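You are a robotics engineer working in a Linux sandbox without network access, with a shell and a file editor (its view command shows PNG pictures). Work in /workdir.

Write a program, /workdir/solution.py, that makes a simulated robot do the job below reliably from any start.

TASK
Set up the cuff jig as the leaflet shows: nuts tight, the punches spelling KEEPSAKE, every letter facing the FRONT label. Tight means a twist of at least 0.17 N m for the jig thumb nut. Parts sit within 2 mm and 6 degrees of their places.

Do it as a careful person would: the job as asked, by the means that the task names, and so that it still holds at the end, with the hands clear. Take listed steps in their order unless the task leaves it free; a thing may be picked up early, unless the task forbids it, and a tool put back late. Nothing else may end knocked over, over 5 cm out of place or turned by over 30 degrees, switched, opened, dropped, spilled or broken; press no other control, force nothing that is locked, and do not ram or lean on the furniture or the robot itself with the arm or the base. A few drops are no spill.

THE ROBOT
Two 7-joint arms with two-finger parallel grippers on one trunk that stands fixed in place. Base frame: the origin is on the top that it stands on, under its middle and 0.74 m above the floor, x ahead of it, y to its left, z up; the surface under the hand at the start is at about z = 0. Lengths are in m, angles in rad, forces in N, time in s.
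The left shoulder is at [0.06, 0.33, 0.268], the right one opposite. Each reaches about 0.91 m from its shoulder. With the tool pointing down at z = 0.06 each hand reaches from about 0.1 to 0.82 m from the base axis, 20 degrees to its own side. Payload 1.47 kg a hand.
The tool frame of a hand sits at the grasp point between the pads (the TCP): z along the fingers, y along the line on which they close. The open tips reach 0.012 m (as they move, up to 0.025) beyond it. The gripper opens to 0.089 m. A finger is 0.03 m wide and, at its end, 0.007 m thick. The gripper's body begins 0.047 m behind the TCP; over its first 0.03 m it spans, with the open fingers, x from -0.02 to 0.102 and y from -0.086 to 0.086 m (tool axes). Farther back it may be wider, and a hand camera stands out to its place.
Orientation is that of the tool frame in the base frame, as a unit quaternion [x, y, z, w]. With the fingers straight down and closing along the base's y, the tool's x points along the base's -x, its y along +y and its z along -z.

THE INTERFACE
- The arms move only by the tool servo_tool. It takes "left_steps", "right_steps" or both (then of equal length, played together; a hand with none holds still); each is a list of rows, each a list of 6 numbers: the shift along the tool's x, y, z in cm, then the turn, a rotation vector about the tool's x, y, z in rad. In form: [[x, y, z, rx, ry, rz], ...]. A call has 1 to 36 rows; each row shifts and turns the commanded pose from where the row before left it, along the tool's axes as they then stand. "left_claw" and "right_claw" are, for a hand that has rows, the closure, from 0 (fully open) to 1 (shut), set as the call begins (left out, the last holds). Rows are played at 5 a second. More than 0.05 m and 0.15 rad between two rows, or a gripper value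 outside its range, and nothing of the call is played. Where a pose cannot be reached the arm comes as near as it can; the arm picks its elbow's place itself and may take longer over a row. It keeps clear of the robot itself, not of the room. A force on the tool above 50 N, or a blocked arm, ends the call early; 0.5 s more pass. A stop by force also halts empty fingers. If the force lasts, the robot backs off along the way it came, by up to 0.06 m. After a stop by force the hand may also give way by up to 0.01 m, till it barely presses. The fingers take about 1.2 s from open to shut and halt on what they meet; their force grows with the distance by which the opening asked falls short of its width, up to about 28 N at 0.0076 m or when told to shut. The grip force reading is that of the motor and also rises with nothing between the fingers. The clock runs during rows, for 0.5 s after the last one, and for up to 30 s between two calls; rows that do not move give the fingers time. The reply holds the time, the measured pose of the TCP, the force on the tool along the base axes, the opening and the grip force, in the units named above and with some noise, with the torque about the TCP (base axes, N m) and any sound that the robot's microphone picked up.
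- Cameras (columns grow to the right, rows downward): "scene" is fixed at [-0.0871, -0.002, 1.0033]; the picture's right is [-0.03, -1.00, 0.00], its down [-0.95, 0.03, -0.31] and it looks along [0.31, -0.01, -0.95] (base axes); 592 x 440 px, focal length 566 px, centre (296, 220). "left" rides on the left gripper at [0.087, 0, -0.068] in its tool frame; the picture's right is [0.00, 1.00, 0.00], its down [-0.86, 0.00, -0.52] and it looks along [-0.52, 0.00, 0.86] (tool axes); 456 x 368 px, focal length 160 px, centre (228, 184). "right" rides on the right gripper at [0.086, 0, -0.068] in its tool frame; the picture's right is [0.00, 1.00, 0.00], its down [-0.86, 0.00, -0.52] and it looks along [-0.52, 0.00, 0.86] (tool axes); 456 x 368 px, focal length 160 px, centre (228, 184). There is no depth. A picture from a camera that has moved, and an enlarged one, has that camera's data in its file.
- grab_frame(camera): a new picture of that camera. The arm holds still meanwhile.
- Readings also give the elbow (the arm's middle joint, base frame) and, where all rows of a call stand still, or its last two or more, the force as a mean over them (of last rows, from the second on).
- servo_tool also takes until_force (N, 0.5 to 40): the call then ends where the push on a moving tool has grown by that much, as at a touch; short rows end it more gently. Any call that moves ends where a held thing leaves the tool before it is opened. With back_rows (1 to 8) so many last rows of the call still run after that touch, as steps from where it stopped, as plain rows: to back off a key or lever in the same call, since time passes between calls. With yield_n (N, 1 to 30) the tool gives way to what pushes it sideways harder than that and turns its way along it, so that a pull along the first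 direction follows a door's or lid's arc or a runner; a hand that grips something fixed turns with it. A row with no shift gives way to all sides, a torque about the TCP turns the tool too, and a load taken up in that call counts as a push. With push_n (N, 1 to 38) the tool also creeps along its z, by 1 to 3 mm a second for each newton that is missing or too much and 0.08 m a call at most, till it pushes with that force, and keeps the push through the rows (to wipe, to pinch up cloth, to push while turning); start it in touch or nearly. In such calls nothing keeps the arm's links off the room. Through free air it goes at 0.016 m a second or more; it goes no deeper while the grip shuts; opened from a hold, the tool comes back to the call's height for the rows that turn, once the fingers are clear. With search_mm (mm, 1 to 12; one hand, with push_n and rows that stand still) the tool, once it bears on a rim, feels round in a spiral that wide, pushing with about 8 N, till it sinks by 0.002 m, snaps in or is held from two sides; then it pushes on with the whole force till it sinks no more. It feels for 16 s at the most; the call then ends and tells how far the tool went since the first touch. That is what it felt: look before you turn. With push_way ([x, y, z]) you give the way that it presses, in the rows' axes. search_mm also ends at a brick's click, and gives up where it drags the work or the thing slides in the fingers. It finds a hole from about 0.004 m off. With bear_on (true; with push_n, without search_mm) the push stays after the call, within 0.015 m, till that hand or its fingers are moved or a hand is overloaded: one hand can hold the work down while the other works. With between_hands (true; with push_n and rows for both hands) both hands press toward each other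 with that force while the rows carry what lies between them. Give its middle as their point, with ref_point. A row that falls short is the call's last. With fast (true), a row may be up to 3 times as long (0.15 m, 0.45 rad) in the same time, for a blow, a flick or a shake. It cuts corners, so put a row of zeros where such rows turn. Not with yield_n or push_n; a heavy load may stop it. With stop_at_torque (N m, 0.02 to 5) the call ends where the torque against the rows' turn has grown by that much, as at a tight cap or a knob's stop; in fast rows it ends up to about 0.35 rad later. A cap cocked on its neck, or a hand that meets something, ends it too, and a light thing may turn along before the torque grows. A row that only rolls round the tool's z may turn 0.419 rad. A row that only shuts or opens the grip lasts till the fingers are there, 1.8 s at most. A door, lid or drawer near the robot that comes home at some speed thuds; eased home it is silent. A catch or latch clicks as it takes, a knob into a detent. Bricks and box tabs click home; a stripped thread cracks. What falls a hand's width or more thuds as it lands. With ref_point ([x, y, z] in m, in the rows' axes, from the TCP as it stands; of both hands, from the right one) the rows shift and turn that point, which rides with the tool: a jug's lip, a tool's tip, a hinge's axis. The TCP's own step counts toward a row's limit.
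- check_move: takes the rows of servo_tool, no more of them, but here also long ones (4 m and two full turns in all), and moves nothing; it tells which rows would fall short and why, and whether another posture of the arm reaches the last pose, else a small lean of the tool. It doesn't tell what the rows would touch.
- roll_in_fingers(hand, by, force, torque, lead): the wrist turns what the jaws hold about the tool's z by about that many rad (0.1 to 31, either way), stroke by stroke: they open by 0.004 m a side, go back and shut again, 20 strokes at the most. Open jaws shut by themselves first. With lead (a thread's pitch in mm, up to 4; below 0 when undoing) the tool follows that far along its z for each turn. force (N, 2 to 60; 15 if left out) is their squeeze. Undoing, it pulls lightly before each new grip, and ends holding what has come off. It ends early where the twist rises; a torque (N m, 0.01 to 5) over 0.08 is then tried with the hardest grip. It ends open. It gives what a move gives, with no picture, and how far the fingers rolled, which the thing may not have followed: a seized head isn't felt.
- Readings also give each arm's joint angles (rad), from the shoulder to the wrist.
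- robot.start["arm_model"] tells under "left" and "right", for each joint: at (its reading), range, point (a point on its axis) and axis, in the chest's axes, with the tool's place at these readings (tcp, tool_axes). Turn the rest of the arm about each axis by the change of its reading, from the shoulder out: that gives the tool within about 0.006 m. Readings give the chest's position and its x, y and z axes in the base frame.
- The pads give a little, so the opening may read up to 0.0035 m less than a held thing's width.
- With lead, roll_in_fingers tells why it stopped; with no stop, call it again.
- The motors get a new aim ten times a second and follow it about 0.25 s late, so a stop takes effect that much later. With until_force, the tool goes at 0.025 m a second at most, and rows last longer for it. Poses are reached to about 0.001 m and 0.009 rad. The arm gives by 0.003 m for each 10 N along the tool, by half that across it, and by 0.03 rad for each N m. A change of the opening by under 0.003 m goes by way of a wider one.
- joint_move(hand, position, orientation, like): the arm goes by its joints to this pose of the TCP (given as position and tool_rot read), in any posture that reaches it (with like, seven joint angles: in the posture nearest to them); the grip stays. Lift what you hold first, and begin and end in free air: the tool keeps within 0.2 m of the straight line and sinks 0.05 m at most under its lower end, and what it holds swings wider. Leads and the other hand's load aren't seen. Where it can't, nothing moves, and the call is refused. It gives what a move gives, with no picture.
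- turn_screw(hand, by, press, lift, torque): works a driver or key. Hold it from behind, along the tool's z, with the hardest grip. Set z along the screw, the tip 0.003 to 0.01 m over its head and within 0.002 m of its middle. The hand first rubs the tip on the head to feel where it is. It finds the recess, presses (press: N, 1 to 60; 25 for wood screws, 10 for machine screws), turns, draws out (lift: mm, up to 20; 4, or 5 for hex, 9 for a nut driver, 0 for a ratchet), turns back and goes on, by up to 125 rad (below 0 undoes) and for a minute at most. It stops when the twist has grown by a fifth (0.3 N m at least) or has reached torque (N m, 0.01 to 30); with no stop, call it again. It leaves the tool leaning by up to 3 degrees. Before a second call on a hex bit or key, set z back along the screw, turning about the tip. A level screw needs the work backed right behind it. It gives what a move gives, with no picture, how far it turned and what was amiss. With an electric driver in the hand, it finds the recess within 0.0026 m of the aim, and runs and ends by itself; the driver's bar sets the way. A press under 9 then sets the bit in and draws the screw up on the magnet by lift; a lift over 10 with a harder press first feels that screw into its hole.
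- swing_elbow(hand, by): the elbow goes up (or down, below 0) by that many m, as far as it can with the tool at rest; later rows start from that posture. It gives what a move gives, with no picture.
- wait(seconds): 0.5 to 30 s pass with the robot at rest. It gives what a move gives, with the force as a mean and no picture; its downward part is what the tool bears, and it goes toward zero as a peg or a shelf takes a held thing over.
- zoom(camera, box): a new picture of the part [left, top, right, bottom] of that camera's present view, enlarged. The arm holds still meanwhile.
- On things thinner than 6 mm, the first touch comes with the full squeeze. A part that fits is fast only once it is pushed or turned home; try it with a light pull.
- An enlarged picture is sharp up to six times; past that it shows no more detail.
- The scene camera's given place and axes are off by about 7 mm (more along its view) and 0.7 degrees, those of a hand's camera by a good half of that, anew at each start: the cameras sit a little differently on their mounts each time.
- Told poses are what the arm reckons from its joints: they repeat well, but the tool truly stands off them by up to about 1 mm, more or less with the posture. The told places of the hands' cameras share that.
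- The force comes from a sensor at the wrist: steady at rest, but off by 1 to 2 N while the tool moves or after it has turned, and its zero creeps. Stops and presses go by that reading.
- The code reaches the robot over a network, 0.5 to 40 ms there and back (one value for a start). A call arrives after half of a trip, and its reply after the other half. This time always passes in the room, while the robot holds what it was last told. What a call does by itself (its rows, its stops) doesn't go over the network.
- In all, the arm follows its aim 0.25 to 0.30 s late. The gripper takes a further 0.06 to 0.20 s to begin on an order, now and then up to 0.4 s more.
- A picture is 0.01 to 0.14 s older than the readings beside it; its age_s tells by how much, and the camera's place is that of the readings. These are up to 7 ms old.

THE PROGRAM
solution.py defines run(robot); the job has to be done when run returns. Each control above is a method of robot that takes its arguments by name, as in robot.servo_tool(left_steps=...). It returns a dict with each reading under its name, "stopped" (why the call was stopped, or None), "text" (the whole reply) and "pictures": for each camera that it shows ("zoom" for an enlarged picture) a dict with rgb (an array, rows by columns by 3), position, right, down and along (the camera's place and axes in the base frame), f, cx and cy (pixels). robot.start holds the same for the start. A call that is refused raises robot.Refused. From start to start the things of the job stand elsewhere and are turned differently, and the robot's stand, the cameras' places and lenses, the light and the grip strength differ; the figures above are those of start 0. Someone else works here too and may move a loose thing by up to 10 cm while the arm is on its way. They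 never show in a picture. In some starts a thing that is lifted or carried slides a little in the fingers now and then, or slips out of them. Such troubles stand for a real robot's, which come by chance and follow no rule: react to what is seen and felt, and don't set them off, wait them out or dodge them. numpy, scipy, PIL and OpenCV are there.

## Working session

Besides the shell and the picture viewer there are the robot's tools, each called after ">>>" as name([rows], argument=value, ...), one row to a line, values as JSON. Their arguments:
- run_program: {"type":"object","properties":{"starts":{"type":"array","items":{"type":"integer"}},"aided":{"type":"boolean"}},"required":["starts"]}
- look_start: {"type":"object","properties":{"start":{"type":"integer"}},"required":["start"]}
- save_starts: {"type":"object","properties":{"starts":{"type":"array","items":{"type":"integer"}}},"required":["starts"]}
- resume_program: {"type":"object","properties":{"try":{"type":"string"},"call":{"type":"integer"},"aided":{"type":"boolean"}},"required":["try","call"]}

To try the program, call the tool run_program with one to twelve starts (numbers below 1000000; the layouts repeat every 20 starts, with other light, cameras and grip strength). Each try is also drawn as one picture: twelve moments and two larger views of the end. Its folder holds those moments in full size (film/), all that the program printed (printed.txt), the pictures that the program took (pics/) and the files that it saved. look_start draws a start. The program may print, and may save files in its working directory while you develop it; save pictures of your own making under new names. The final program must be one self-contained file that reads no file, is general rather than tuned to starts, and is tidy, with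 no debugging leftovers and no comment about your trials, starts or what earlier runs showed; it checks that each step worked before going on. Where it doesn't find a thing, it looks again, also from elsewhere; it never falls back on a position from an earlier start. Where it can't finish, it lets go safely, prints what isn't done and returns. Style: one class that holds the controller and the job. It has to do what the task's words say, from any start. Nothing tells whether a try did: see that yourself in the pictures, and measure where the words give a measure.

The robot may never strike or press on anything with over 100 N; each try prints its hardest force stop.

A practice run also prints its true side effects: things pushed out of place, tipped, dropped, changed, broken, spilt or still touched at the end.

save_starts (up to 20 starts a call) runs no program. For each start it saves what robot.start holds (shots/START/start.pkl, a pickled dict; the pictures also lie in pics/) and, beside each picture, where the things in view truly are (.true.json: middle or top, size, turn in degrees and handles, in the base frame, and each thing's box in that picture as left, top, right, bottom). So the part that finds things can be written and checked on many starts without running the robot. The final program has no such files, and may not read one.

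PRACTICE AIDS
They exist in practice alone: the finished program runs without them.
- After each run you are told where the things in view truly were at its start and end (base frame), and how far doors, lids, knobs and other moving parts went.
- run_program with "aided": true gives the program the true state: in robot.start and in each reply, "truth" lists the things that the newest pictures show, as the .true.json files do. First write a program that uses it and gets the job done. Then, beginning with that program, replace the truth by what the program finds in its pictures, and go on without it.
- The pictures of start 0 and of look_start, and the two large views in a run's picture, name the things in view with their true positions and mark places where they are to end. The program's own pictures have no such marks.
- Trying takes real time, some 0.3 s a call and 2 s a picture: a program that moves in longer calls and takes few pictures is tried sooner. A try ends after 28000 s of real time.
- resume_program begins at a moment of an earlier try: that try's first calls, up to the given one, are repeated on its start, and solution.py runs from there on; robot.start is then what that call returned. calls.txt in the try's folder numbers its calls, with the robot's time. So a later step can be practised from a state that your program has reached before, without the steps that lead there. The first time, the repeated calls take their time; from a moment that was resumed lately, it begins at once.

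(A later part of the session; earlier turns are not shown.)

```bash
cd /workdir && cat src/b_vis.py
```

```text
# ---------------------------------------------------------------- pictures

DIRECTIONS = 12


def make_shot(picture, tool, mount, opening, grey):
    """A picture with its camera's pose, the log of its balanced colours and the hand's outline."""
    rgb = cv2.GaussianBlur(np.float32(picture["rgb"] / grey), (0, 0), 0.8)
    shot = Record(rgb=rgb, log=np.log(rgb + 12), tool=tool, camera=tool @ mount, opening=opening,
                  f=picture["f"], centre=np.array([picture["cx"], picture["cy"]]) - 0.5, maps={})
    shot.clear = np.pad(np.ones(rgb.shape[:2], np.uint8)[3:-3, 3:-3], 3)
    for box in hand_boxes(opening)[:7]:
        mask(shot, corners_of(box + [[-1, 1], [0, 0], [0, 1]]))
    return shot


def mask(shot, points):
    """Mark what lies behind points that ride with the tool as hidden; returns the shot."""
    if len(points):
        outline = project(shot, placed(shot.tool, points))
        cv2.fillConvexPoly(shot.clear, cv2.convexHull(np.int32(outline.clip(-9999, 9999))), 0)
    return shot


def project(shot, points):
    seen = (points - shot.camera[:3, 3]) @ shot.camera[:3, :3]
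    return shot.f * seen[..., :2] / seen[..., 2:].clip(5) + shot.centre


def rays(shot, pixels):
    flat = (pixels - shot.centre) / shot.f
    return unit(np.concatenate([flat, np.ones_like(flat[..., :1])], -1) @ shot.camera[:3, :3].T)


def on_level(shot, pixels, height):
    eye, ray = shot.camera[:3, 3], rays(shot, pixels)
    return eye + ray * (height - eye[2]) / ray[..., 2:].clip(max=-0.05)


def cell(shot, pixels):
    """Row and column indices; what lies outside the picture gets its border."""
    rows, columns = shot.clear.shape
    index = np.rint(pixels).clip(0, [columns - 1, rows - 1]).astype(int)
    return index[..., 1], index[..., 0]


def sample(image, pixels):
    return cv2.remap(image, np.float32(pixels), None, cv2.INTER_LINEAR, borderMode=cv2.BORDER_REPLICATE)


def in_sight(shot, points, scene):
    """Which points are in the picture and hidden neither by the hand nor by a (shape, pose)."""
    return (shot.clear[cell(shot, project(shot, points))] > 0) & ~screened(points, shot.camera[:3, 3], scene)


def ramp(value, low, high):
    return ((value - low) / (high - low)).clip(0, 1)


def colour_map(shot, colour):
    """How well each pixel suits a material, from 0 to 1."""
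    if colour not in shot.maps:
        red, green, blue = np.moveaxis(shot.log, -1, 0)
        warm, yellow = red - green, green - blue
        if colour == "dark":
            size = int(26 * shot.f / shot.camera[2, 3]) | 1
            disc = cv2.getStructuringElement(cv2.MORPH_RECT, (size, size))
            fit = ramp(cv2.morphologyEx(red.copy(), cv2.MORPH_BLACKHAT, disc), 0.1, 0.4) * ramp(warm, -0.3, -0.2)
        else:
            fit = {"steel": ramp(abs(red - blue), 0.45, 0.3),
                   "wood": ramp(yellow, 0.15, 0.3) * ramp(warm, 0.45, 0.35),
                   "blue": ramp(warm, -0.15, -0.35),
                   "brass": ramp(yellow - warm, 0.3, 0.5) * ramp(warm, -0.2, -0.1),
                   "copper": np.maximum(ramp(warm - yellow / 2, 0.04, 0.14) * ramp(yellow, -0.05, 0.05),
                                        0.7 * ramp(shot.rgb[..., 1] / max(shot.rgb[..., 1].max(), 170), 0.7, 0.85))}[colour]
        shot.maps[colour] = fit * shot.clear
    return shot.maps[colour]


def edge_map(shot):
    """For each direction, how near each pixel is to an edge that runs that way."""
    if "edges" not in shot.maps:
        smooth = cv2.GaussianBlur(shot.log, (0, 0), 0.7) * 1000
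        dx, dy = (cv2.Sobel(smooth, -1, i, 1 - i, scale=1 / 8) for i in (1, 0))
        size = np.hypot(dx, dy)
        floor = max(16, 2.5 * np.median(size.max(2)))
        edge = cv2.Canny(np.int16(dx), np.int16(dy), floor, 2 * floor, L2gradient=True) > 0
        angle = np.arctan2((2 * dx * dy).sum(2), (dx * dx - dy * dy).sum(2)) / 2 + np.pi / 2
        layers = []
        for way in np.arange(DIRECTIONS) * np.pi / DIRECTIONS:
            match = edge & (abs(np.sin(angle - way)) < 0.28)
            layers.append(cv2.distanceTransform(np.uint8(~match), cv2.DIST_L2, 3))
        shot.maps["edges"] = 1 / (1 + (np.array(layers) / max(2, 0.8 * shot.f / shot.camera[2, 3])) ** 2)
    return shot.maps["edges"]


def outline_of(shape):
    """Few edge samples of a shape's main body, each with the normals of its two faces."""
    rows = []
    for a, b in edges_of(shape.boxes[0]) if len(shape.boxes) else []:
        normals = [axis * np.sign(a - shape.boxes[0].mean(1)) for axis in np.eye(3)[a == b]]
        if norm(b - a) > 5:
            rows += [np.r_[row, *normals] for row in line(a, b, np.sqrt(norm(b - a)) * 1.3)]
    for x, radius, low, high in shape.rounds if shape is NUT else []:
        for z, side in ((low, -1), (high, 1)):
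            rows += [np.r_[row, UP * side, row[4], -row[3], 0] for row in circle(x, radius, z)[::2]]
    return np.array(rows)


def tint(shape, poses, shots):
    """Colour fit along the middle of a shape, less that on its worse side, for a stack of poses."""
    size = np.ptp(shape.bounds, axis=1)
    middle = shape.boxes[0].mean(1) if len(shape.boxes) else np.zeros(3)
    core = placed(poses, middle + np.outer(np.linspace(-0.4, 0.4, 7), np.diag(size)[size.argmax()]))
    fit, count = 0, 1
    for shot in shots:
        aside = unit(np.cross(core[:, -1] - core[:, 0], core[:, 3] - shot.camera[:3, 3])) * (0.7 * size[1] + 3)
        where = cell(shot, project(shot, core + np.multiply.outer([0, -1, 1], aside[:, None])))
        fit = fit + colour_map(shot, shape.colour)[where].sum(-1)
        count = count + shot.clear[where].sum(-1)
    inside, *beside = fit / count
    return inside if shape is JIG else (inside - 0.5 * np.max(beside, 0)).clip(0)


def coppery(pose, shot):
    """The share of a blank at this pose that shows copper's own colour rather than glare."""
    red, green, blue = shot.log[cell(shot, project(shot, placed(pose, line([-75, 0, 1], [75, 0, 1])[:, :3])))].T
    return np.mean((red - green - (green - blue) / 2 > 0.07) & (green - blue > 0.1))


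def rate(shape, poses, shots):
    """Rough agreement of a stack of poses with the pictures, from 0 to 1."""
    rows = outline_of(shape)
    fit, count = 0, 0
    for shot in shots:
        seen = inv(shot.camera) @ poses
        points = placed(seen, rows[:, :3])
        way, first, second = (rows[:, i:i + 3] @ seen[:, :3, :3].swapaxes(1, 2) for i in (3, 6, 9))
        first, second = (first * points).sum(-1) < 0, (second * points).sum(-1) < 0
        weight = (first ^ second) + 0.4 * (first & second)
        flat = points[..., :2] / points[..., 2:].clip(5)
        way = way[..., :2] - flat * way[..., 2:]
        layer = np.rint(np.arctan2(way[..., 1], way[..., 0]) / np.pi * DIRECTIONS).astype(int) % DIRECTIONS
        where = cell(shot, flat * shot.f + shot.centre)
        fit = fit + (weight * np.where(shot.clear[where], edge_map(shot)[(layer, *where)], 0.35)).sum(1)
        count = count + weight.sum(1)
    return fit / count * (0.5 + 0.5 * tint(shape, poses, shots))


def segments(shot, colour):
    """End pixels of the straight edges that border on a material."""
    found = [np.zeros((0, 2, 2))]
    for channel in (0, 2):
        image = np.uint8(ramp(shot.log[..., channel], 2.8, 5.6) * 255)
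        lines = cv2.createLineSegmentDetector(quant=1.0).detect(image)[0]
        if lines is not None:
            found.append(lines.reshape(-1, 2, 2))
    ends = np.concatenate(found)
    near = cv2.dilate(colour_map(shot, colour), np.ones((7, 7)))
    ends = ends[near[cell(shot, ends.mean(1))] > 0.4]
    return ends[np.argsort(-norm(ends[:, 1] - ends[:, 0], axis=1))[:120]]


def edge_guesses(shape, shots, floor):
    """Poses that put a long edge of a boxy shape on a straight edge in the pictures."""
    size = np.ptp(shape.boxes[0], axis=1)
    found = [(shot, segments(shot, shape.colour)) for shot in shots]
    lines = [on_level(shot, ends, floor + size.min()) for shot, ends in found]
    for (one, ends), (other, others) in combinations(found, 2):
        eye, ray, sight = one.camera[:3, 3], rays(one, ends), rays(other, others)
        normal = unit(np.cross(sight[:, 0], sight[:, 1]))
        depth = (normal @ (other.camera[:3, 3] - eye))[:, None, None] / (np.einsum("jk,iek->jie", normal, ray) + 1e-9)
        points = eye + depth[..., None] * ray
        miss = norm(project(other, points.mean(2)) - others.mean(1)[:, None], axis=-1)
        lines.append(points[miss < 0.4 * norm(others[:, 1] - others[:, 0], axis=1)[:, None]])
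    lines = np.concatenate(lines)
    share = norm(lines[:, 1] - lines[:, 0], axis=1) / size.max()
    sound = (share > 0.3) & (share < 1.2) & (abs(lines[..., 2] - floor - 55) < 70).all(1)
    lines = lines[sound][np.argsort(abs(share[sound] - 1))[:250]]
    lines = np.concatenate([lines, lines[:, ::-1]])
    if not len(lines):
        return np.zeros((0, 4, 4))
    rails = [edge for edge in edges_of(shape.boxes[0]) if norm(edge[1] - edge[0]) > size.max() - 1]
    rails = np.array([rails[0], rails[0][::-1]] if shape is PUNCH else rails)
    rolls = range(0, 360, 15) if size[1] < 1.5 * size.min() else (-20, 0, 20) if shape is BLANK else [0]
    rolls = frame(turn=np.outer(rolls, [1, 0, 0]))
    mates = (rolls[:, None] @ inv(along(rails[:, 0], rails[:, 1]))).reshape(-1, 4, 4)
    return (along(lines[:, 0], lines[:, 1])[:, None] @ mates).reshape(-1, 4, 4)


def blob_guesses(shape, shots, floor):
    """Poses of a small round shape, at any lean and height, behind each patch of its colour."""
    leans = [lean * np.array([np.cos(a), np.sin(a), 0]) for lean in (45, 90, 135) for a in np.arange(12) * np.pi / 6]
    turns, places = frame(turn=leans + [[0, 0, 0], [180, 0, 0]]), [np.zeros((0, 3))]
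    for shot in shots:
        patches = np.uint8(colour_map(shot, shape.colour) > 0.5)
        _, _, stats, middles = cv2.connectedComponentsWithStats(patches)
        area = stats[1:, cv2.CC_STAT_AREA] * (shot.camera[2, 3] / shot.f) ** 2
        for height in range(0, 80, 7) if len(shots) > 1 else [9]:
            places.append(on_level(shot, middles[1:][(area > 80) & (area < 1800)], floor + height))
    return (frame(np.vstack(places))[:, None] @ turns).reshape(-1, 4, 4)


def distinct(poses, scores, count, distance, angle):
    """Indices of the best poses that differ from each other."""
    order, kept = np.argsort(-scores), []
    while len(order) and len(kept) < count:
        kept.append(order[0])
        shift, turn = apart(poses[order[0]], poses[order])
        order = order[(shift > distance) | (turn > angle)]
    return kept


def nudged(poses, steps, axes):
    """Poses shifted, and turned about their own origins, by steps given in the axes."""
    moved = frame(turn=steps[..., 3:] @ axes.T) @ poses
    moved[..., :3, 3] = poses[..., :3, 3] + steps[..., :3] @ axes.T
    return moved


def climb(shape, poses, shots, spread, axes=np.eye(3), tries=40, rounds=5):
    """Improve each pose by ever smaller random steps; returns poses and their scores."""
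    random, rows = np.random.default_rng(0), np.arange(len(poses))
    for scale in 0.65 ** np.arange(rounds):
        steps = random.normal(size=(len(poses), tries, 6)) * spread * scale
        steps *= random.random(steps.shape) < 0.6
        steps[:, 0] = 0
        tried = nudged(poses[:, None], steps, axes)
        scores = rate(shape, tried.reshape(-1, 4, 4), shots).reshape(-1, tries)
        poses = tried[rows, scores.argmax(1)]
    return poses, scores.max(1)


def measure(shot, shape, pose, reach, scene=()):
    """Look across each visible edge of a shape, about reach mm far, for the edge in the picture."""
    eye = shot.camera[:3, 3]
    rows, own_eye = [shape.edges], placed(inv(pose), [eye])[0]
    for x, radius, low, high in shape.rounds:
        towards = own_eye[:2] - [x, 0]
        for side in SIDES:
            angle = np.arctan2(towards[1], towards[0]) + side * np.arccos(min(radius / norm(towards), 1))
            foot = [x + radius * np.cos(angle), radius * np.sin(angle)]
            rows.append(line(foot + [low], foot + [high]))
    rows = np.vstack(rows)
    points, way = placed(pose, rows[:, :3]), rows[:, 3:] @ pose[:3, :3].T
    visible = in_sight(shot, points, [(shape, pose), *scene])
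    visible &= norm(np.cross(unit(points - eye), way), axis=1) > 0.25
    points, way = points[visible], way[visible]
    if not len(points):
        return Record(points=points, normals=points, offsets=np.zeros(0), found=np.zeros(0, bool))
    pixels = project(shot, points)
    run = unit(project(shot, points + 0.1 * way) - pixels)
    across = run[:, ::-1] * [-1, 1]
    size = (points - eye) @ shot.camera[:3, 2] / shot.f
    width = max(reach / np.median(size), 1.5)
    steps = np.arange(-int(2.5 * width) - 2, int(2.5 * width) + 3)
    comb = pixels[:, None] + across[:, None] * steps[:, None]
    profile = np.mean([sample(shot.rgb, comb + k * run[:, None]) for k in range(-2, 3)], 0)
    slope, steps = norm(profile[:, 2:] - profile[:, :-2], axis=2), steps[2:-2]
    left, here, right = slope[:, :-2], slope[:, 1:-1], slope[:, 2:]
    peak = (here >= left) & (here > right) & (here > 4 + 0.04 * profile[:, 2:-2].mean(2))
    best = np.arange(len(points)), (peak * np.sqrt(here) * np.exp(-0.5 * (steps / width) ** 2)).argmax(1)
    fine = 0.5 * (left - right)[best] / (left - 2 * here + right)[best].clip(max=-1e-6)
    normals = np.c_[across, -(across * (pixels - shot.centre)).sum(1) / shot.f] @ shot.camera[:3, :3].T
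    return Record(points=points, normals=normals, offsets=(steps[best[1]] + fine.clip(-1, 1)) * size, found=peak[best])


def leverage(edges, origin, axes):
    """How a small shift and turn about the origin moves each measured edge."""
    return np.c_[edges.normals @ axes, np.radians(np.cross(edges.points - origin, edges.normals)) @ axes]


def robust_step(slopes, offsets, reach, leeway, so_far):
    """Least squares that discounts stray edges and keeps the total step near its leeway."""
    step, stiffness = np.zeros(len(so_far)), (max(reach, 0.6) / np.asarray(leeway, float)) ** 2
    for scale in np.geomspace(1, 0.35, 8) * reach:
        weight = 1 / (1 + ((offsets - slopes @ step) / scale) ** 2)
        step = np.linalg.solve(slopes.T @ (slopes * weight[:, None]) + np.diag(stiffness),
                               slopes.T @ (weight * offsets) - stiffness * so_far)
    return step


def fit(members, pose, shots, leeway=(9, 9, 9, 9, 9, 9), axes=np.eye(3), scene=(), reach=2.0, anchor=None):
    """Fit a rigid group of (shape, pose in the group); returns its pose and the share of edges met.

    The leeway counts from the anchor, or else from the pose at which the fit begins.
    """
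    anchor = pose if anchor is None else anchor
    total = np.r_[(pose - anchor)[:3, 3] @ axes, turn_of(pose @ inv(anchor)) @ axes]
    for reach in np.geomspace(reach, 0.4, 6):
        group = [(shape, pose @ place) for shape, place in members]
        edges = [measure(shot, *member, reach, [*group, *scene]) for shot in shots for member in group]
        found = np.concatenate([e.found for e in edges])
        slopes = np.vstack([leverage(e, pose[:3, 3], axes) for e in edges])[found]
        offsets = np.concatenate([e.offsets for e in edges])[found]
        step = robust_step(slopes, offsets, reach, leeway, total)
        pose, total = nudged(pose, step, axes), total + step
    return pose, np.sum(abs(offsets - slopes @ step) < 0.5) / max(len(found), 25)


def detect(shape, shots, floor, allowed=None, count=12):
    """The likeliest rough poses of a shape anywhere in the pictures, best first, with scores."""
    poses = (blob_guesses if shape is NUT else edge_guesses)(shape, shots, floor)
    tints = tint(shape, poses, shots)
    poses = poses[np.argsort(-tints)[:min(12000, np.sum(tints > 0.25))]]
    poses = poses[allowed(poses)] if allowed and len(poses) else poses
    if not len(poses):
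        return poses, np.zeros(0)
    scores = np.concatenate([rate(shape, poses[i:i + 2000], shots) for i in range(0, len(poses), 2000)])
    turn = np.degrees(3 / np.ptp(shape.bounds))
    spread = np.array([2, 2, 2, turn, turn, turn]) * ([1, 1, 0.5, 0, 0, 1] if len(shots) == 1 else 1)
    poses, scores = climb(shape, poses[distinct(poses, scores, 40, 3, 20)], shots, spread)
    scores = scores * allowed(poses) if allowed else scores
    best = [i for i in distinct(poses, scores, count, 3, 20) if scores[i] > 0.2]
    return poses[best], scores[best]


def fit_mount(shots, guesses, scene=()):
    """The camera's true place on the hand and the jig's pose, from views of the jig and the fingers."""
    corners = corners_of(JIG.boxes[0])
    wanted = [project(shot, placed(guess, corners)) for shot, guess in zip(shots, guesses)]

    def adopt(x):
        mount = nudged(MOUNT, x[:6], np.eye(3))
        for shot in shots:
            shot.camera = shot.tool @ mount
        return mount, nudged(guesses[0], x[6:], np.eye(3))

    def misses(x):
        points = placed(adopt(x)[1], corners)
        return np.r_[np.ravel([project(shot, points) for shot in shots]) - np.ravel(wanted), x / leeway]

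    leeway = np.array([4, 4, 4, 0.7, 0.7, 0.7, 20, 20, 20, 0.15, 0.15, 5])
    total = least_squares(misses, np.zeros(12)).x
    for reach in np.geomspace(2, 0.4, 10):
        (mount, jig), slopes, offsets = adopt(total), [], []
        for shot in shots:
            on_jig = measure(shot, JIG, jig, reach, [(shape, jig @ place) for shape, place in scene])
            whole = Record(**{**vars(shot), "clear": np.pad(np.ones_like(shot.clear)[3:-3, 3:-3], 3)})
            on_hand = measure(whole, finger_shape(shot.opening), shot.tool, 1.5 * reach)
            for edges, moves in ((on_jig, 1), (on_hand, 0)):
                slopes.append(np.c_[-leverage(edges, shot.camera[:3, 3], shot.tool[:3, :3]),
                                    moves * leverage(edges, jig[:3, 3], np.eye(3))][edges.found])
                offsets.append(edges.offsets[edges.found])
        total += robust_step(np.vstack(slopes), np.concatenate(offsets), reach, leeway, total)
    return adopt(total)


def patch(shot, pose, half_x, half_y):
    """Brightness of a flat piece of surface seen square on, at 4 pixels a mm."""
    x, y = np.meshgrid(np.arange(-half_x, half_x + 0.1, 0.25), np.arange(half_y, -half_y - 0.1, -0.25))
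    return sample(shot.rgb, project(shot, placed(pose, np.dstack([x, y, 0 * x])))).mean(2)


def chamfer_evidence(pose, shots):
    """Above zero if close pictures show the slots' chamfers on the +z side of a bar, below if on its -z."""
    evidence = 0
    for shot, side in product(shots, SIDES):
        face = pose @ frame(turn=[90 - 90 * side, 0, 0])
        offset = shot.camera[:3, 3] - face[:3, 3]
        if unit(offset) @ face[:3, 2] > 0.42 and norm(offset) < 0.35 * shot.f:
            edges = measure(shot, CHAMFERS, face, 0.3)
            evidence += side * np.sum((edges.found & (abs(edges.offsets) < 0.5)) - 0.5)
    return evidence


def glyph(strokes):
    image = np.zeros((35, 35), np.uint8)
    lines = [np.int32((np.reshape(stroke, (-1, 2)) * [4, -4] + 17) * 16) for stroke in strokes]
    return cv2.GaussianBlur(np.float32(cv2.polylines(image, lines, False, 255, 4, cv2.LINE_AA, 4)), (0, 0), 1.5)


GLYPHS = {
    "K": glyph([(-2, -2.8, -2, 2.8), (2, 2.8, -1.2, 0, 2.3, -2.8)]),
    "E": glyph([(1.9, 2.75, -1.6, 2.75, -1.6, -2.75, 1.9, -2.75), (-1.6, 0.1, 1.6, 0.1)]),
    "P": glyph([(-1.7, -2.8, -1.7, 2.75, 1, 2.75, 2.1, 1.9, 2.1, 0.6, 1, -0.3, -1.7, -0.3)]),
    "S": glyph([(1.6, 2.5, 0, 2.9, -1.5, 2.3, -1.7, 1, 0, 0.1, 1.8, -0.9, 1.6, -2.3, 0, -2.9, -1.8, -2.4)]),
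    "A": glyph([(-2.5, -2.8, 0, 2.8, 2.5, -2.8), (-1.7, -1.5, 1.7, -1.5)])}
LETTER_FACES = np.array([frame([0, 0, 35]), frame([0, -5, 25.8], [90, 0, 0]) @ np.diag([1.15, 1.15, 1, 1])])


def lettering(pose, shots, scene=()):
    """For each letter, the evidence that it is on a punch's head and on its -y side, and its best match."""
    evidence, best = np.zeros((2, len(GLYPHS)))
    for shot, face in product(shots, pose @ LETTER_FACES):
        facing = unit(shot.camera[:3, 3] - face[:3, 3]) @ face[:3, 2]
        if facing > 0.2 and in_sight(shot, placed(face, square(0, 1.5, 1.5, 0)), scene).all():
            seen = patch(shot, face, 5.25, 5.25)
            match = np.array([cv2.matchTemplate(seen, g, cv2.TM_CCOEFF_NORMED).max() for g in GLYPHS.values()])
            match *= ramp(seen[6:-6, 6:-6].std(), 1.5, 4)
            evidence, best = evidence + (match - 0.5).clip(0), np.maximum(best, match)
    return dict(zip(GLYPHS, zip(evidence, best)))


def read_punch(pose, shots, scene=()):
    """A punch's letter, or None if in doubt, and its pose turned so that the lettered side is its -y."""
    readings = [(*found, letter, turned) for turned in pose @ yawed(np.arange(4) * 90)
                for letter, found in lettering(turned, shots, scene).items()]
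    (evidence, match, letter, turned), rival = sorted(readings, key=lambda reading: -reading[0])[:2]
    return letter if match > 0.7 and evidence > rival[0] + 0.12 else None, turned


def fit_held(part, expected, shots, scene):
    """The pose of a part in the fingers, where it may have slid down or, less likely, pivoted.

    The camera lies in the plane of the pads, so mainly letters and edges across that plane tell.
    """
    axes, members, leeway = shots[0].tool[:3, :3], [(part.shape, np.eye(4))], (0.8, 0.1, 0.8, 0.1, 1.2, 0.2)
    down = unit(axes[2, 1] * axes[:, 1] - UP)

    def merit(pose):
        evidence = 25 * min(lettering(pose, shots, scene)[part.letter][0], 0.22) if part.letter else 0
        for shot in shots:
            edges = measure(shot, part.shape, pose, 0.4, scene)
            telling = ramp(norm(edges.normals @ axes[:, ::2], axis=1), 0.05, 0.5)
            evidence += telling @ (edges.found * ramp(abs(edges.offsets), 0.8, 0.3) - 0.4)
        shift = (pose - expected)[:3, 3]
        drop = max(shift @ down, 0)
        return evidence - 0.1 * drop - 1.5 * norm(np.r_[shift - drop * down, apart(pose, expected)[1]])

    def best(guesses):
        poses = [fit(members, pose, shots, leeway, axes, scene, 1, anchor)[0] for pose, anchor in guesses]
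        return max(poses, key=merit)

    others, scores = climb(part.shape, np.array([expected] * 24), shots, np.array([6, 0, 6, 0, 8, 0]), axes)
    pose = best([(frame(drop * down) @ expected, None) for drop in range(0, 25, 2)]
                + list(product(others[distinct(others, scores, 4, 1.5, 3)], [None, expected])))
    nearby = [(frame(shift * axis) @ pose, None) for shift in (-2, 2) for axis in axes.T[::2]]
    return max(pose, best(nearby), key=merit)
```

```bash
cd /workdir && cat src/c_plan.py && sed -n 1,420p src/d_job.py
```

```text
# ---------------------------------------------------------------- grasps and room

def pads(depths, offsets, pitches=range(0, 360, 15)):
    """Ways to lay the pads on a spot: their pitch, how far the tips pass it, how far off their middle it is."""
    return {(pitch, depth, offset): depths[depth] + offsets[offset]
            for pitch, depth, offset in product(pitches, depths, offsets)}


def handling(shape, closings, spots, ways, **traits):
    """Give a shape its traits and its grasps, which are tool poses in its frame.

    A grasp combines a closing (turn of the closing axis from y, width), a spot and a way to lay
    the pads on it.  Spots and ways are dictionaries of their costs.
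    """
    rows = np.array([[*turn, *spot, pitch, -offset, 0, depth - fingertip(width), width, spots[spot] + cost]
                     for (turn, width), spot, ((pitch, depth, offset), cost) in product(closings, spots, ways.items())])
    poses = frame(rows[:, 3:6], rows[:, :3]) @ frame(turn=np.outer(rows[:, 6], [0, 1, 0])) @ frame(rows[:, 7:10])
    hull = np.vstack([line(a, b, 8)[:, :3] for a, b in edges_of(shape.bounds)])
    roomy = distance_to(hand_boxes(30)[6:], placed(inv(poses), hull)).min(1) > 6
    vars(shape).update(traits, grasps=poses[roomy], widths=rows[roomy, 10], costs=rows[roomy, 11])


def turns(*vectors):
    return frame(turn=vectors)


# entry: how deep a part goes into its seat; short: how far above it the part may be let go;
# alike: turns that change nothing; mistakes: poses that pictures confuse; stances: ways to
# stand it on the mat, the most useful first.
handling(BLANK, [(UP * yaw, 16) for yaw in (0, 180)],
         {(x, 0, 0): abs(x) / 20 for x in (0, -20, 20, -40, 40)},
         pads({4.5: 0}, {0: 0}) | pads({1: 1}, {-15: 0, 15: 0}, (150, 160, 200, 210)),
         entry=4.0, short=1.3, alike=yawed([0, 180]), mistakes=frame([[0, 0, -2], [0, 0, 2]]),
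         stances=[turns([0, 0, 0])])
handling(BAR, [(UP * yaw, 26) for yaw in (0, 180)] + [((90 * s, 0, 0), 20) for s in SIDES],
         {(x, 0, 0): abs(x) / 20 for x in range(-80, 81, 20)}, pads({5: 0, 1: 0.7, -3: 2}, {0: 0}),
         entry=33.0, short=2.5, alike=yawed([0, 180]), mistakes=turns([90, 0, 0]),
         stances=[turns([0, 0, 0]), turns([0, 90, 0], [0, -90, 0]), turns([180, 0, 0], [90, 0, 0], [-90, 0, 0])])
handling(NUT, [(UP * yaw, 23.4) for yaw in range(0, 360, 15)],
         {(0, 0, 2.5): 0}, pads({6: 0, 3: 0.5, 0: 1.5}, {0: 0, -6: 0.5, 6: 0.5}),
         entry=7.0, short=3.0, alike=yawed(np.arange(0, 360, 30)), mistakes=frame([[0, 0, 5]], [180, 0, 0]),
         stances=[turns([0, 0, 0]), frame(turn=[90, 0, 0]) @ yawed(np.arange(0, 360, 30)), turns([180, 0, 0])])
handling(PUNCH, [(UP * yaw, 10) for yaw in range(0, 360, 90)],
         {(0, 0, 25): 0, (0, 0, 10): 0.6, (0, 0, -5): 1.5},
         pads({10: 0, 4: 0.5, 0.5: 1, -2: 2.5}, {0: 0, -10: 0.3, 10: 0.3}),
         entry=25.0, short=6.0, alike=yawed([0]), mistakes=frame([[0, 0, 8.2]], [180, 0, 0]),
         stances=[frame(turn=[90, 0, 0]) @ yawed([0, 90, 180, 270])])

MAP_CORNER, MAP_SIZE = np.array([-100, -850]), np.array([1000, 1600])


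def map_cell(points):
    """Indices into a map of the table, which has cells of 1 mm."""
    index = (np.rint(points[..., :2]).astype(int) - MAP_CORNER).clip(0, MAP_SIZE - 1)
    return index[..., 0], index[..., 1]


def headroom(heights, poses, points):
    """How far the points, given in the poses' frames, stay above a height map."""
    where = placed(poses, points)
    return (where[..., 2] - heights[map_cell(where)]).min()


@cache
def hand_skin(width, gap):
    """Points on the fingers, from shut on a part to a gap beside it, and on the rest of the hand."""
    shut, opened = hand_boxes(width), hand_boxes(min(width + 2 * gap, 89))
    boxes = np.stack([np.minimum(shut, opened)[..., 0], np.maximum(shut, opened)[..., 1]], -1)
    return np.vstack([skin(box, 4) for box in boxes[:4]]), np.vstack([skin(box, 12) for box in boxes[4:]])


def backed(tool, distance):
    """The tool drawn upward in the plane of its pads."""
    return frame(distance * unit(UP - tool[2, 1] * tool[:3, 1])) @ tool


def levelled(pose, axes, limit=6):
    """The pose with those of its axes that are nearly level made level."""
    for axis in axes:
        slope = np.degrees(np.arcsin(pose[2, axis].clip(-1, 1)))
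        if abs(slope) < limit:
            pose = nudged(pose, np.r_[0, 0, 0, slope * unit(np.cross(UP, pose[:3, axis]))], np.eye(3))
    return pose


def make_thing(name, shape, base=None, seat=(0, 0, 0), letter=None):
    """A thing of the job; a part has its seat on a base."""
    return Record(name=name, shape=shape, base=base, seat=frame(seat), letter=letter,
                  pose=None, mounted=False, tight=False, tries=0)


class CuffJigJob:
    """The controller and the job.  One arm works at a time while the other is raised out of the way."""

    def __init__(self, robot):
        self.robot, self.state, self.hand = robot, robot.start, None
        self.arms = robot.start["arm_model"]
        self.chest = frame(1000 * np.array(self.state["chest position"]))
        self.chest[:3, :3] = np.transpose(self.state["chest axes"])
        self.shoulders = {hand: placed(self.chest, 1000 * np.array(arm["point"]))[0] for hand, arm in self.arms.items()}
        self.offsets = {hand: 1000 * np.array(self.state[hand + "_position"])
                        - self.tool_behind(self.state["pictures"][hand])[:3, 3] for hand in self.arms}
        self.mounts, self.grey, self.floor = {}, 1.0, 5.0
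        self.ground, self.room = np.zeros(MAP_SIZE, np.float32), np.zeros(MAP_SIZE, np.float32)
        self.blocked_poses, self.load = [], np.zeros((0, 3))
        self.jig, self.rack = make_thing("jig", JIG), make_thing("rack", RACK)
        self.blank = make_thing("blank", BLANK, self.jig, (0, 0, 28))
        self.bar = make_thing("guide bar", BAR, self.jig, (0, 0, 44))
        self.nuts = [make_thing(side + " nut", NUT, self.jig, (x, 0, 67)) for side, x in zip(("left", "right"), STUDS)]
        self.punches = [make_thing(f"punch {i + 1} ({letter})", PUNCH, self.bar, (x, 0, 20), letter)
                        for i, (letter, x) in enumerate(zip(WORD, SLOTS))]
        self.parts = [self.blank, self.bar, *self.nuts, *self.punches]

    # ------------------------------------------------------------ arm

    @property
    def tool(self):
        turn = Rotation.from_quat(self.state[self.hand + "_tool_rot"]).as_rotvec(degrees=True)
        return frame(1000 * np.array(self.state[self.hand + "_position"]), turn)

    @property
    def opening(self):
        return 1000 * self.state[self.hand + "_gripper_width"]

    @property
    def joints(self):
        return np.array(self.state[self.hand + "_joint angles"])

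    def bearing(self, point):
        x, y = point[:2] - self.shoulders[self.hand][:2]
        return np.degrees(np.arctan2(y, x))

    def forward(self, joints):
        """The tool's pose at these joint angles, and the joints' axes and points."""
        arm = self.arms[self.hand]
        axes, points = np.array(arm["axis"]), 1000 * np.array(arm["point"])
        links = [self.chest]
        for link in frame(points, np.degrees(axes * (joints - arm["at"])[:, None])) @ frame(-points):
            links.append(links[-1] @ link)
        end = frame(1000 * np.array(arm["tcp"]))
        end[:3, :3] = np.transpose(arm["tool_axes"])
        links = np.array(links[1:])
        return links[-1] @ end, np.einsum("ijk,ik->ij", links[:, :3, :3], axes), placed(links, points[:, None])[:, 0]

    def posture(self, pose):
        """Joint angles with an upright elbow for a tool pose, and how far they stay from trouble (rad)."""
        arm = self.arms[self.hand]
        joints = np.array([arm["axis"][0][2] * np.radians(self.bearing(pose[:3, 3])), 0, 0, 2, 0, 1.14, 0])
        now, axes, _ = self.forward(joints)
        twist = inv(now) @ pose
        joints[6] = np.arctan2(twist[1, 0] - twist[0, 1], twist[0, 0] + twist[1, 1]) * (axes[6] @ now[:3, 2])
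        for _ in range(25):
            now, axes, points = self.forward(joints)
            miss = np.r_[pose[:3, 3] - now[:3, 3], 200 * np.radians(turn_of(pose @ inv(now)))]
            if norm(miss) < 0.5:
                joints[6] = (joints[6] + np.pi) % (2 * np.pi) - np.pi
                low, high = np.transpose(arm["range"])
                spare = np.minimum(joints - low, high - joints) - [0, 0, 0, 0, 0.2, 0.1, 0.2]
                return joints, min(spare.min(), joints[3] - 0.5, joints[5] - 0.1)
            slopes = np.c_[np.cross(axes, now[:3, 3] - points), 200 * axes].T * [1, 1, 0, 1, 1, 1, 1]
            step = slopes.T @ np.linalg.solve(slopes @ slopes.T + 50 * np.eye(6), miss)
            joints = joints + step / max(1, 2 * abs(step).max())
        return joints, -1.0

    def servo(self, path, opening=None, pace=35.0, **guards):
        """Take the tool through the poses at pace mm a row; True if nothing stopped it."""
        rows, at = [], self.tool
        for goal in path:
            distance, angle = apart(at, goal)
            count = int(max(distance / pace, angle / 7)) + 1
            shift, turn = (goal[:3, 3] - at[:3, 3]) / count, turn_of(inv(at) @ goal) / count
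            for _ in range(count):
                rows.append(np.r_[shift @ at[:3, :3] / 10, np.radians(turn)].tolist())
                at = frame(shift) @ at @ frame(turn=turn)
        rows = rows or [[0.0] * 6]
        if opening is not None:
            guards[self.hand + "_claw"] = float(np.clip(1 - opening / 89, 0, 1))
        for first in range(0, len(rows), 36):
            self.state = self.robot.servo_tool(**{self.hand + "_steps": rows[first:first + 36]}, **guards)
            if self.state["stopped"]:
                return False
        return True

    def grip(self, opening):
        self.servo([], opening)

    def settle(self, goal, within=0.4):
        """Go to a nearby pose and take out what the joints' friction leaves."""
        for _ in range(4):
            distance, angle = apart(self.tool, goal)
            if distance < within and angle < within or not self.servo([goal], pace=15):
                break

    def swing(self, pose, joints):
        try:
            self.state = self.robot.joint_move(
                hand=self.hand, position=(pose[:3, 3] / 1000).tolist(), like=joints.tolist(),
                orientation=Rotation.from_matrix(pose[:3, :3]).as_quat().tolist())
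        except self.robot.Refused:
            return False
        return not self.state["stopped"]

    def route(self, goal, margin):
        """Poses on the joints' way to above a goal, high enough for the hand and what it holds."""
        points = np.vstack([*hand_skin(round(self.opening), 3), self.load])
        path = np.array([self.forward(joints)[0] for joints in np.linspace(self.joints, self.posture(goal)[0], 25)])
        path[0], path[-1] = self.tool, goal
        own = np.linspace(path[0, 2, 3], path[-1, 2, 3], len(path))
        path[:, 2, 3] = 0
        path[:, 2, 3] = own.clip(margin - headroom(self.relief(margin), path, points))
        return path

    def travel(self, goal):
        """Bring the hand to a pose, or as low over it as is safe; False if the arm can't."""
        path = self.route(goal, 30)
        joints, spare = self.posture(path[-1])
        if spare < 0.03:
            return False
        if apart(self.tool, path[0])[0] > 3:
            self.servo(path[:1])
        return self.swing(path[-1], joints)

    def use(self, hand):
        """Raise the other arm out of the way and go on with this one."""
        if hand == self.hand:
            return
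        self.hand = "left" if hand == "right" else "right"
        self.withdraw()
        twist = self.joints[2]
        joints = np.array([0.45 - twist, 0, twist, 0.35, 0, 1.9, self.joints[6]])
        if not self.swing(self.forward(joints)[0], joints):
            raise RuntimeError(f"the {self.hand} arm can't be raised out of the way")
        self.hand = hand
        self.grip(89)
        if hand in self.mounts:
            self.locate(self.jig)
        else:
            self.calibrate()

    def withdraw(self):
        if self.tool[2, 3] < 230:
            self.servo([raised(self.tool, 250 - self.tool[2, 3])])

    # ------------------------------------------------------------ what is known of the table

    def scene(self, *without):
        """(shape, pose) of the things whose places are known."""
        return [(thing.shape, thing.pose) for thing in [self.jig, self.rack, *self.parts]
                if thing.pose is not None and thing not in without]

    def relief(self, margin, without=None):
        """Height map of the table, the robot's columns and the known things, widened by a margin."""
        heights = self.ground.copy()
        columns = [top + circle(0, 47, 0)[:, :3] for top in (self.chest[:3, 3], *self.shoulders.values())]
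        points = np.vstack(columns + [placed(pose, shape.points) for shape, pose in self.scene(without)])
        np.maximum.at(heights, map_cell(points), points[:, 2])
        heights = cv2.morphologyEx(heights, cv2.MORPH_CLOSE, np.ones((5, 5)))
        return cv2.dilate(heights, np.ones((2 * margin + 1,) * 2))

    def racked(self, part):
        return part.pose is not None and apart(part.pose, self.rack.pose @ RACK_STANDS)[0].min() < 6

    def assembly(self, thing):
        """A thing and the parts that it carries."""
        return [thing] + [part for part in self.parts
                          if thing is self.jig and part.mounted or thing is self.rack and self.racked(part)]

    def members(self, thing):
        """(shape, pose in the thing's frame) of its assembly."""
        parts = self.assembly(thing)[1:]
        return [(thing.shape, np.eye(4))] + [(part.shape, inv(thing.pose) @ part.pose) for part in parts]

    def standing(self, pose):
        return raised(levelled(pose, (0, 1), 30), self.floor - pose[2, 3])

    def shift(self, thing, pose):
        for part in self.assembly(thing)[1:]:
            part.pose = pose @ inv(thing.pose) @ part.pose
        thing.pose = pose

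    # ------------------------------------------------------------ looking

    @staticmethod
    def tool_behind(picture):
        axes = Rotation.from_matrix(np.c_[picture["right"], picture["down"], picture["along"]])
        return frame(1000 * np.array(picture["position"]), axes.as_rotvec(degrees=True)) @ inv(MOUNT)

    def photograph(self, points, margin=12):
        """An enlarged picture, from where the hand is, of the points and a margin round them."""
        mount, full = self.mounts.get(self.hand, MOUNT), self.robot.start["pictures"][self.hand]
        size = np.array(full["rgb"].shape[1::-1])
        view = Record(camera=self.tool @ mount, f=full["f"], centre=size / 2)
        pixels = project(view, points[:, None] + margin * square(0, 1, 1, 0)).reshape(-1, 2).clip(0, size)
        half = size / 2 * np.clip((np.ptp(pixels, axis=0) / size).max(), 1 / 5, 1)
        middle = ((pixels.min(0) + pixels.max(0)) / 2).clip(half, size - half)
        box = np.rint(np.r_[middle - half, middle + half]).astype(int).tolist()
        picture = self.robot.zoom(camera=self.hand, box=box)["pictures"]["zoom"]
        tool = frame(self.offsets[self.hand]) @ self.tool_behind(picture)
        return make_shot(picture, tool, mount, self.opening, self.grey)

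    def close_ups(self, shape, poses):
        """Pictures that show a shape at all of the poses: one for each half if it is long."""
        corners = corners_of(shape.bounds)
        halves = [corners.clip([0, -99, -99]), corners.clip(None, [0, 99, 99])] if corners.max() > 50 else [corners]
        return [self.photograph(placed(np.array(poses), half).reshape(-1, 3)) for half in halves]

    def views(self, centre, yaws=None, height=135, pitch=0):
        """Turn the camera round a point; yields at each view that the arm reaches."""
        out = (centre - self.shoulders[self.hand]) * [1, 1, 0]
        position = centre + UP * height + unit(out) * (np.clip(norm(out), 225, 680) - norm(out))
        for yaw in self.bearing(centre) - np.array([300, 180, 60]) if yaws is None else yaws:
            if self.travel(downward(position, yaw, pitch)):
                yield

    def orbit(self, centre, radius):
        ring = np.vstack([centre + circle(0, radius, 0)[:, :3], centre + UP * 40, centre - UP * 40])
        return [mask(self.photograph(ring, 0), self.load) for _ in self.views(centre)]

    def overviews(self):
        """Pairs of wide pictures of the table, from one place after another."""
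        for x, y in ((340, -110), (360, -300), (360, 120)):
            centre = np.array([x, y, self.floor])
            yaws = self.bearing(centre) - np.array([40, 220])
            shots = [self.photograph(centre + square(0, 230, 420, 0)) for _ in self.views(centre, yaws, 335, 20)]
            if shots:
                yield shots

    def sightings(self, members, pose):
        """Pictures of the open fingers and the jig near a pose, each with the pose at which it seems to be."""
        shifts = frame(4 * np.vstack([np.zeros(3), np.eye(3), -np.eye(3)]))
        for _ in self.views(pose[:3, 3] + UP * 25, turn_of(pose)[2] + np.array([0, 90, 180, 270, 45, 225])):
            fingers = placed(self.tool, finger_shape(self.opening).points)
            shot = self.photograph(np.vstack([placed(pose, corners_of(JIG.bounds)), fingers]), 4)
            found, scores = climb(JIG, np.array([pose] * 16), [shot], np.array([6, 6, 5, 0, 0, 1.5]), tries=60)
            guesses = [*shifts @ pose, *found[distinct(found, scores, 5, 3, 2)]]
            seen, quality = max((fit(members, guess, [shot], (9, 9, 9, 0.7, 0.7, 3)) for guess in guesses), key=second)
            if quality > 0.47:
                yield shot, seen

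    def calibrate(self):
        """Find the jig, and measure on it how the camera sits on the hand."""
        known = [self.jig.pose] * (self.jig.pose is not None)
        spotted = (pose for shots in self.overviews() for pose in detect(JIG, shots[:1], self.floor, count=2)[0])
        members = self.members(self.jig)
        for pose in chain(known, spotted):
            pose = self.standing(pose) @ yawed(180 * any(pose[:3, 0] @ before[:3, 0] < 0 for before in known))
            seen = list(islice(self.sightings(members, pose), 4))
            if len(seen) >= 3:
                self.mounts[self.hand], pose = fit_mount(*zip(*seen), members)
                return self.shift(self.jig, levelled(pose, (0, 1)))
        raise RuntimeError("the jig was not found")

    def find_front(self):
        """Turn the jig's frame so that the lettered label is on its -y side."""
        print_strength = {0: 0.045, 180: 0.045}
        for yaw in print_strength:
            face = self.jig.pose @ yawed(yaw) @ frame([0, -30, 9], [90, 0, 0])
            facing = np.degrees(np.arctan2(face[1, 2], face[0, 2]))
            for _ in self.views(self.jig.pose[:3, 3], facing + np.array([180, 155, 205])):
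                shade = np.log(patch(self.photograph(placed(face, square(0, 20, 5, 0))), face, 18, 3).mean(0) + 12)
                print_strength[yaw] = (shade - cv2.GaussianBlur(shade[None], (0, 0), 10)[0]).std()
                break
        if max(print_strength.values()) < 1.5 * min(print_strength.values()):
            raise RuntimeError("the FRONT label was not found")
        self.jig.pose = self.jig.pose @ yawed(max(print_strength, key=print_strength.get))

    def map_table(self, shots):
        """Note the board, the bare parts of its mat, and the leaflet that rises behind it."""
        x, y = np.indices(MAP_SIZE // 2) * 2 + MAP_CORNER[:, None, None]
        grid, ring = np.dstack([x, y, 0 * x + self.floor]), placed(self.jig.pose, loop(square(0, 125, 50, 0))[:, :3])
        votes = np.zeros(x.shape)
        for shot in shots:
            tone = shot.log - np.median(shot.log[cell(shot, project(shot, ring))], 0)
            plain = np.ptp(tone, axis=2) < 0.2
            where = cell(shot, project(shot, grid))
            votes += np.where(plain & (abs(tone[..., 1]) < 0.45), 1, -1.5)[where] * shot.clear[where]
            paper = (np.ptp(tone, axis=2) < 0.25) & (tone[..., 1] > 0.1)
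            for ends in on_level(shot, segments(shot, "wood"), 0):
                away = unit(np.cross(UP, ends[1] - ends[0]))
                behind = away @ (ends[0] - self.jig.pose[:3, 3])
                away = away * np.sign(behind)
                beyond = cell(shot, project(shot, np.linspace(*ends) + 8 * away))
                if norm(ends[1] - ends[0]) > 100 and abs(behind) > 150 and away[0] > 0.7 and paper[beyond].mean() > 0.6:
                    foot = np.linspace(*(ends + np.outer(SIDES, 60 * unit(ends[1] - ends[0]))), 600)
                    slope = (foot + np.multiply.outer(np.arange(190), away + 2 * UP)[:, None]).reshape(-1, 3)
                    np.maximum.at(self.ground, map_cell(slope), slope[:, 2].clip(max=275))
        bare = cv2.morphologyEx(np.uint8(votes > 0), cv2.MORPH_OPEN, np.ones((5, 5))).repeat(2, 0).repeat(2, 1)
        labels = cv2.connectedComponents(bare)[1]
        mat = np.uint8(labels == 1 + np.bincount(labels[map_cell(ring)], minlength=2)[1:].argmax())
        if mat.any():
            self.room = cv2.distanceTransform(mat, cv2.DIST_L2, 3)
            board = cv2.fillConvexPoly(0 * mat, cv2.convexHull(cv2.findNonZero(mat)), 1)
            self.ground = np.maximum(self.ground, np.float32(self.floor) * cv2.dilate(board, np.ones((11, 11))))

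    def vacant(self, thing):
        """A test of poses for a thing: its core is above the table and clear of the other things."""
        size = np.ptp(thing.shape.bounds, axis=1)
        spine = np.eye(3)[size.argmax()] * (size.max() - size[1])
        core = np.outer(np.linspace(-0.4, 0.4, 7), spine) + thing.shape.bounds.mean(1)
        margin = min(size.min() / 2 - 2.5, 4.5)

        def test(poses):
            points = placed(poses, core)
            free = points[..., 2].min(1) > -3
            for shape, pose in self.scene(*self.assembly(thing)):
                if not (thing.shape is PUNCH and (shape is RACK or shape is BAR)):
                    solid = shape.boxes if len(shape.boxes) else [shape.bounds]
                    free &= (distance_to(solid, placed(inv(pose), points)) < margin).sum(1) < 2
            return free
        return test

    def candidates(self, thing, guesses, shots):
        """The poses near rough guesses at which a thing's edges are met, best first."""
        shape, members, others = thing.shape, self.members(thing), self.scene(*self.assembly(thing))
        if thing.base:
            fits = [fit(members, guess, shots, scene=others) for guess in guesses]
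            fits = sorted(fits, key=second, reverse=True)[:3 if shape is PUNCH else 1]
            fits += [fit(members, pose @ slip, shots, scene=others) for pose, _ in fits for slip in shape.mistakes]
        else:
            leeway = (9, 9, 0.05, 0.02, 0.02, 9)
            fits = [fit(members, self.standing(guess), shots, leeway, scene=others) for guess in guesses]
        enough = 0.58 if shape is BLANK or shape is NUT else 0.45
        return [pose for pose, quality in sorted(fits, key=second, reverse=True)
                if quality > enough and self.vacant(thing)(pose[None])[0]]

    def recognise(self, thing, guesses, shots):
        """The pose of a thing, from rough guesses and pictures from several sides, or None."""
        shape, before = thing.shape, self.jig.pose if thing.pose is None else thing.pose
        for pose in self.candidates(thing, guesses, shots):
            if shape is PUNCH:
                letter, pose = read_punch(pose, shots, self.scene(thing))
                if letter != thing.letter:
                    continue
                return pose
            if shape is NUT:
                return levelled(pose @ yawed(np.degrees(np.arctan2(pose[2, 1], pose[2, 0]))), (0, 2))
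            if shape is BAR:
                evidence = chamfer_evidence(pose, shots) + 5 * pose[:3, 2] @ before[:3, 2]
                pose = levelled(pose @ frame(turn=[180 * (evidence < 0), 0, 0]), (1, 2), 2)
            if shape is BLANK:
                if max(coppery(pose, shot) for shot in shots) < 0.3:
                    continue
                pose = levelled(pose @ frame(turn=[180 * (pose[2, 2] < 0), 0, 0]), (1,))
            return pose @ yawed(180 * (pose[:3, 0] @ self.jig.pose[:3, 0] < 0))
        return None

    def details(self, shape, pose):
        """Close pictures of what tells one side of a part from the other: a bar's slots, a punch's ends."""
        if shape is BAR:
            return [self.photograph(placed(pose, square(0, 18, 5, 0))) for _ in self.views(pose[:3, 3], None, 70, 15)]
        shots = []
        for end in placed(pose, np.outer(SIDES, UP * 35)):
            x, y, _ = pose[:3, 3] - end
            shots += [self.photograph(end[None], 20) for _ in self.views(end, [np.degrees(np.arctan2(y, x))], 60)]
        return shots

    def inspect(self, thing, centre):
        """Look for a thing round a point, from several sides; returns its pose or None."""
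        shape = thing.shape
        shots = self.orbit(centre, np.ptp(shape.bounds) / 2 + (40 if shape is PUNCH or shape is NUT else 20))
        if len(shots) < 2:
            return None
        guesses = list(detect(shape, shots, self.floor, self.vacant(thing), 5)[0])
        guesses = self.candidates(thing, guesses + [thing.pose] * (thing.pose is not None), shots)
        pose = self.recognise(thing, guesses, shots)
        if guesses and (shape is BAR and not thing.mounted or shape is PUNCH and pose is None):
            pose = self.recognise(thing, guesses, shots + self.details(shape, guesses[0]))
        return pose

    def places_to_look(self, thing, shots):
        """Where a thing was last known, what ever wider pictures suggest, and then the table bit by bit."""
        last = (self.jig if thing.pose is None else thing).pose[:3, 3]
        if thing.pose is not None:
            yield last
            shots = self.orbit(last, 100 + np.ptp(thing.shape.bounds) / 2)
        for wide in chain([shots], self.overviews()):
            poses, scores = detect(thing.shape, wide, self.floor, self.vacant(thing), 40) if wide else ([], [])
            if len(poses):
                yield from poses[distinct(poses, scores, 3, 50, 360), :3, 3]
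        grid = np.array(list(product(range(130, 600, 100), range(-540, 400, 100), [self.floor + 15])))
        yield from grid[np.argsort(norm(grid - last, axis=1))[:24]]

    def locate(self, thing, shots=()):
        """Find a thing wherever it is now."""
        for centre in self.places_to_look(thing, shots):
            pose = self.inspect(thing, centre)
            if pose is not None and norm((pose[:3, 3] - centre)[:2]) > 40:
                self.shift(thing, pose)
                pose = self.inspect(thing, pose[:3, 3])
            if pose is not None:
                return self.shift(thing, pose)
        raise RuntimeError(f"the {thing.name} was not found")

    def track(self, thing, shots, load=()):
        """A thing's pose in pictures from one place, or None if it is not where it was."""
        lean, scene = 2 if thing.shape is PUNCH else 0.05, [*self.scene(*self.assembly(thing)), *load]
        pose, quality = fit(self.members(thing), thing.pose, shots, (1, 1, 0.2, lean, lean, 2), scene=scene)
        return pose if quality > 0.38 and apart(pose, thing.pose)[0] < 4 else None

    def read_rack(self):
        """Find the punches that stand in the rack and share them out by their letters."""
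        stands = sorted(self.rack.pose @ RACK_STANDS, key=lambda stand: apart(stand, self.jig.pose)[0])
        for turn in (0, 40, -40):
            ends, unread = placed(np.array(stands), np.outer(SIDES, UP * 35)).reshape(-1, 3), []
            yaws = self.bearing(ends.mean(0)) + turn - np.array([300, 180, 60])
            shots = [self.photograph(ends) for _ in self.views(ends.mean(0), yaws)]
            for stand in stands if shots else []:
                poses, scores = climb(PUNCH, np.array([stand] * 8), shots, np.array([2, 2, 0.3, 4, 4, 3]))
                pose, quality = fit([(PUNCH, np.eye(4))], poses[scores.argmax()], shots, scene=self.scene(), reach=1)
                letter, pose = read_punch(pose, shots, self.scene())
                takers = [punch for punch in self.punches if punch.letter == letter and punch.pose is None]
```

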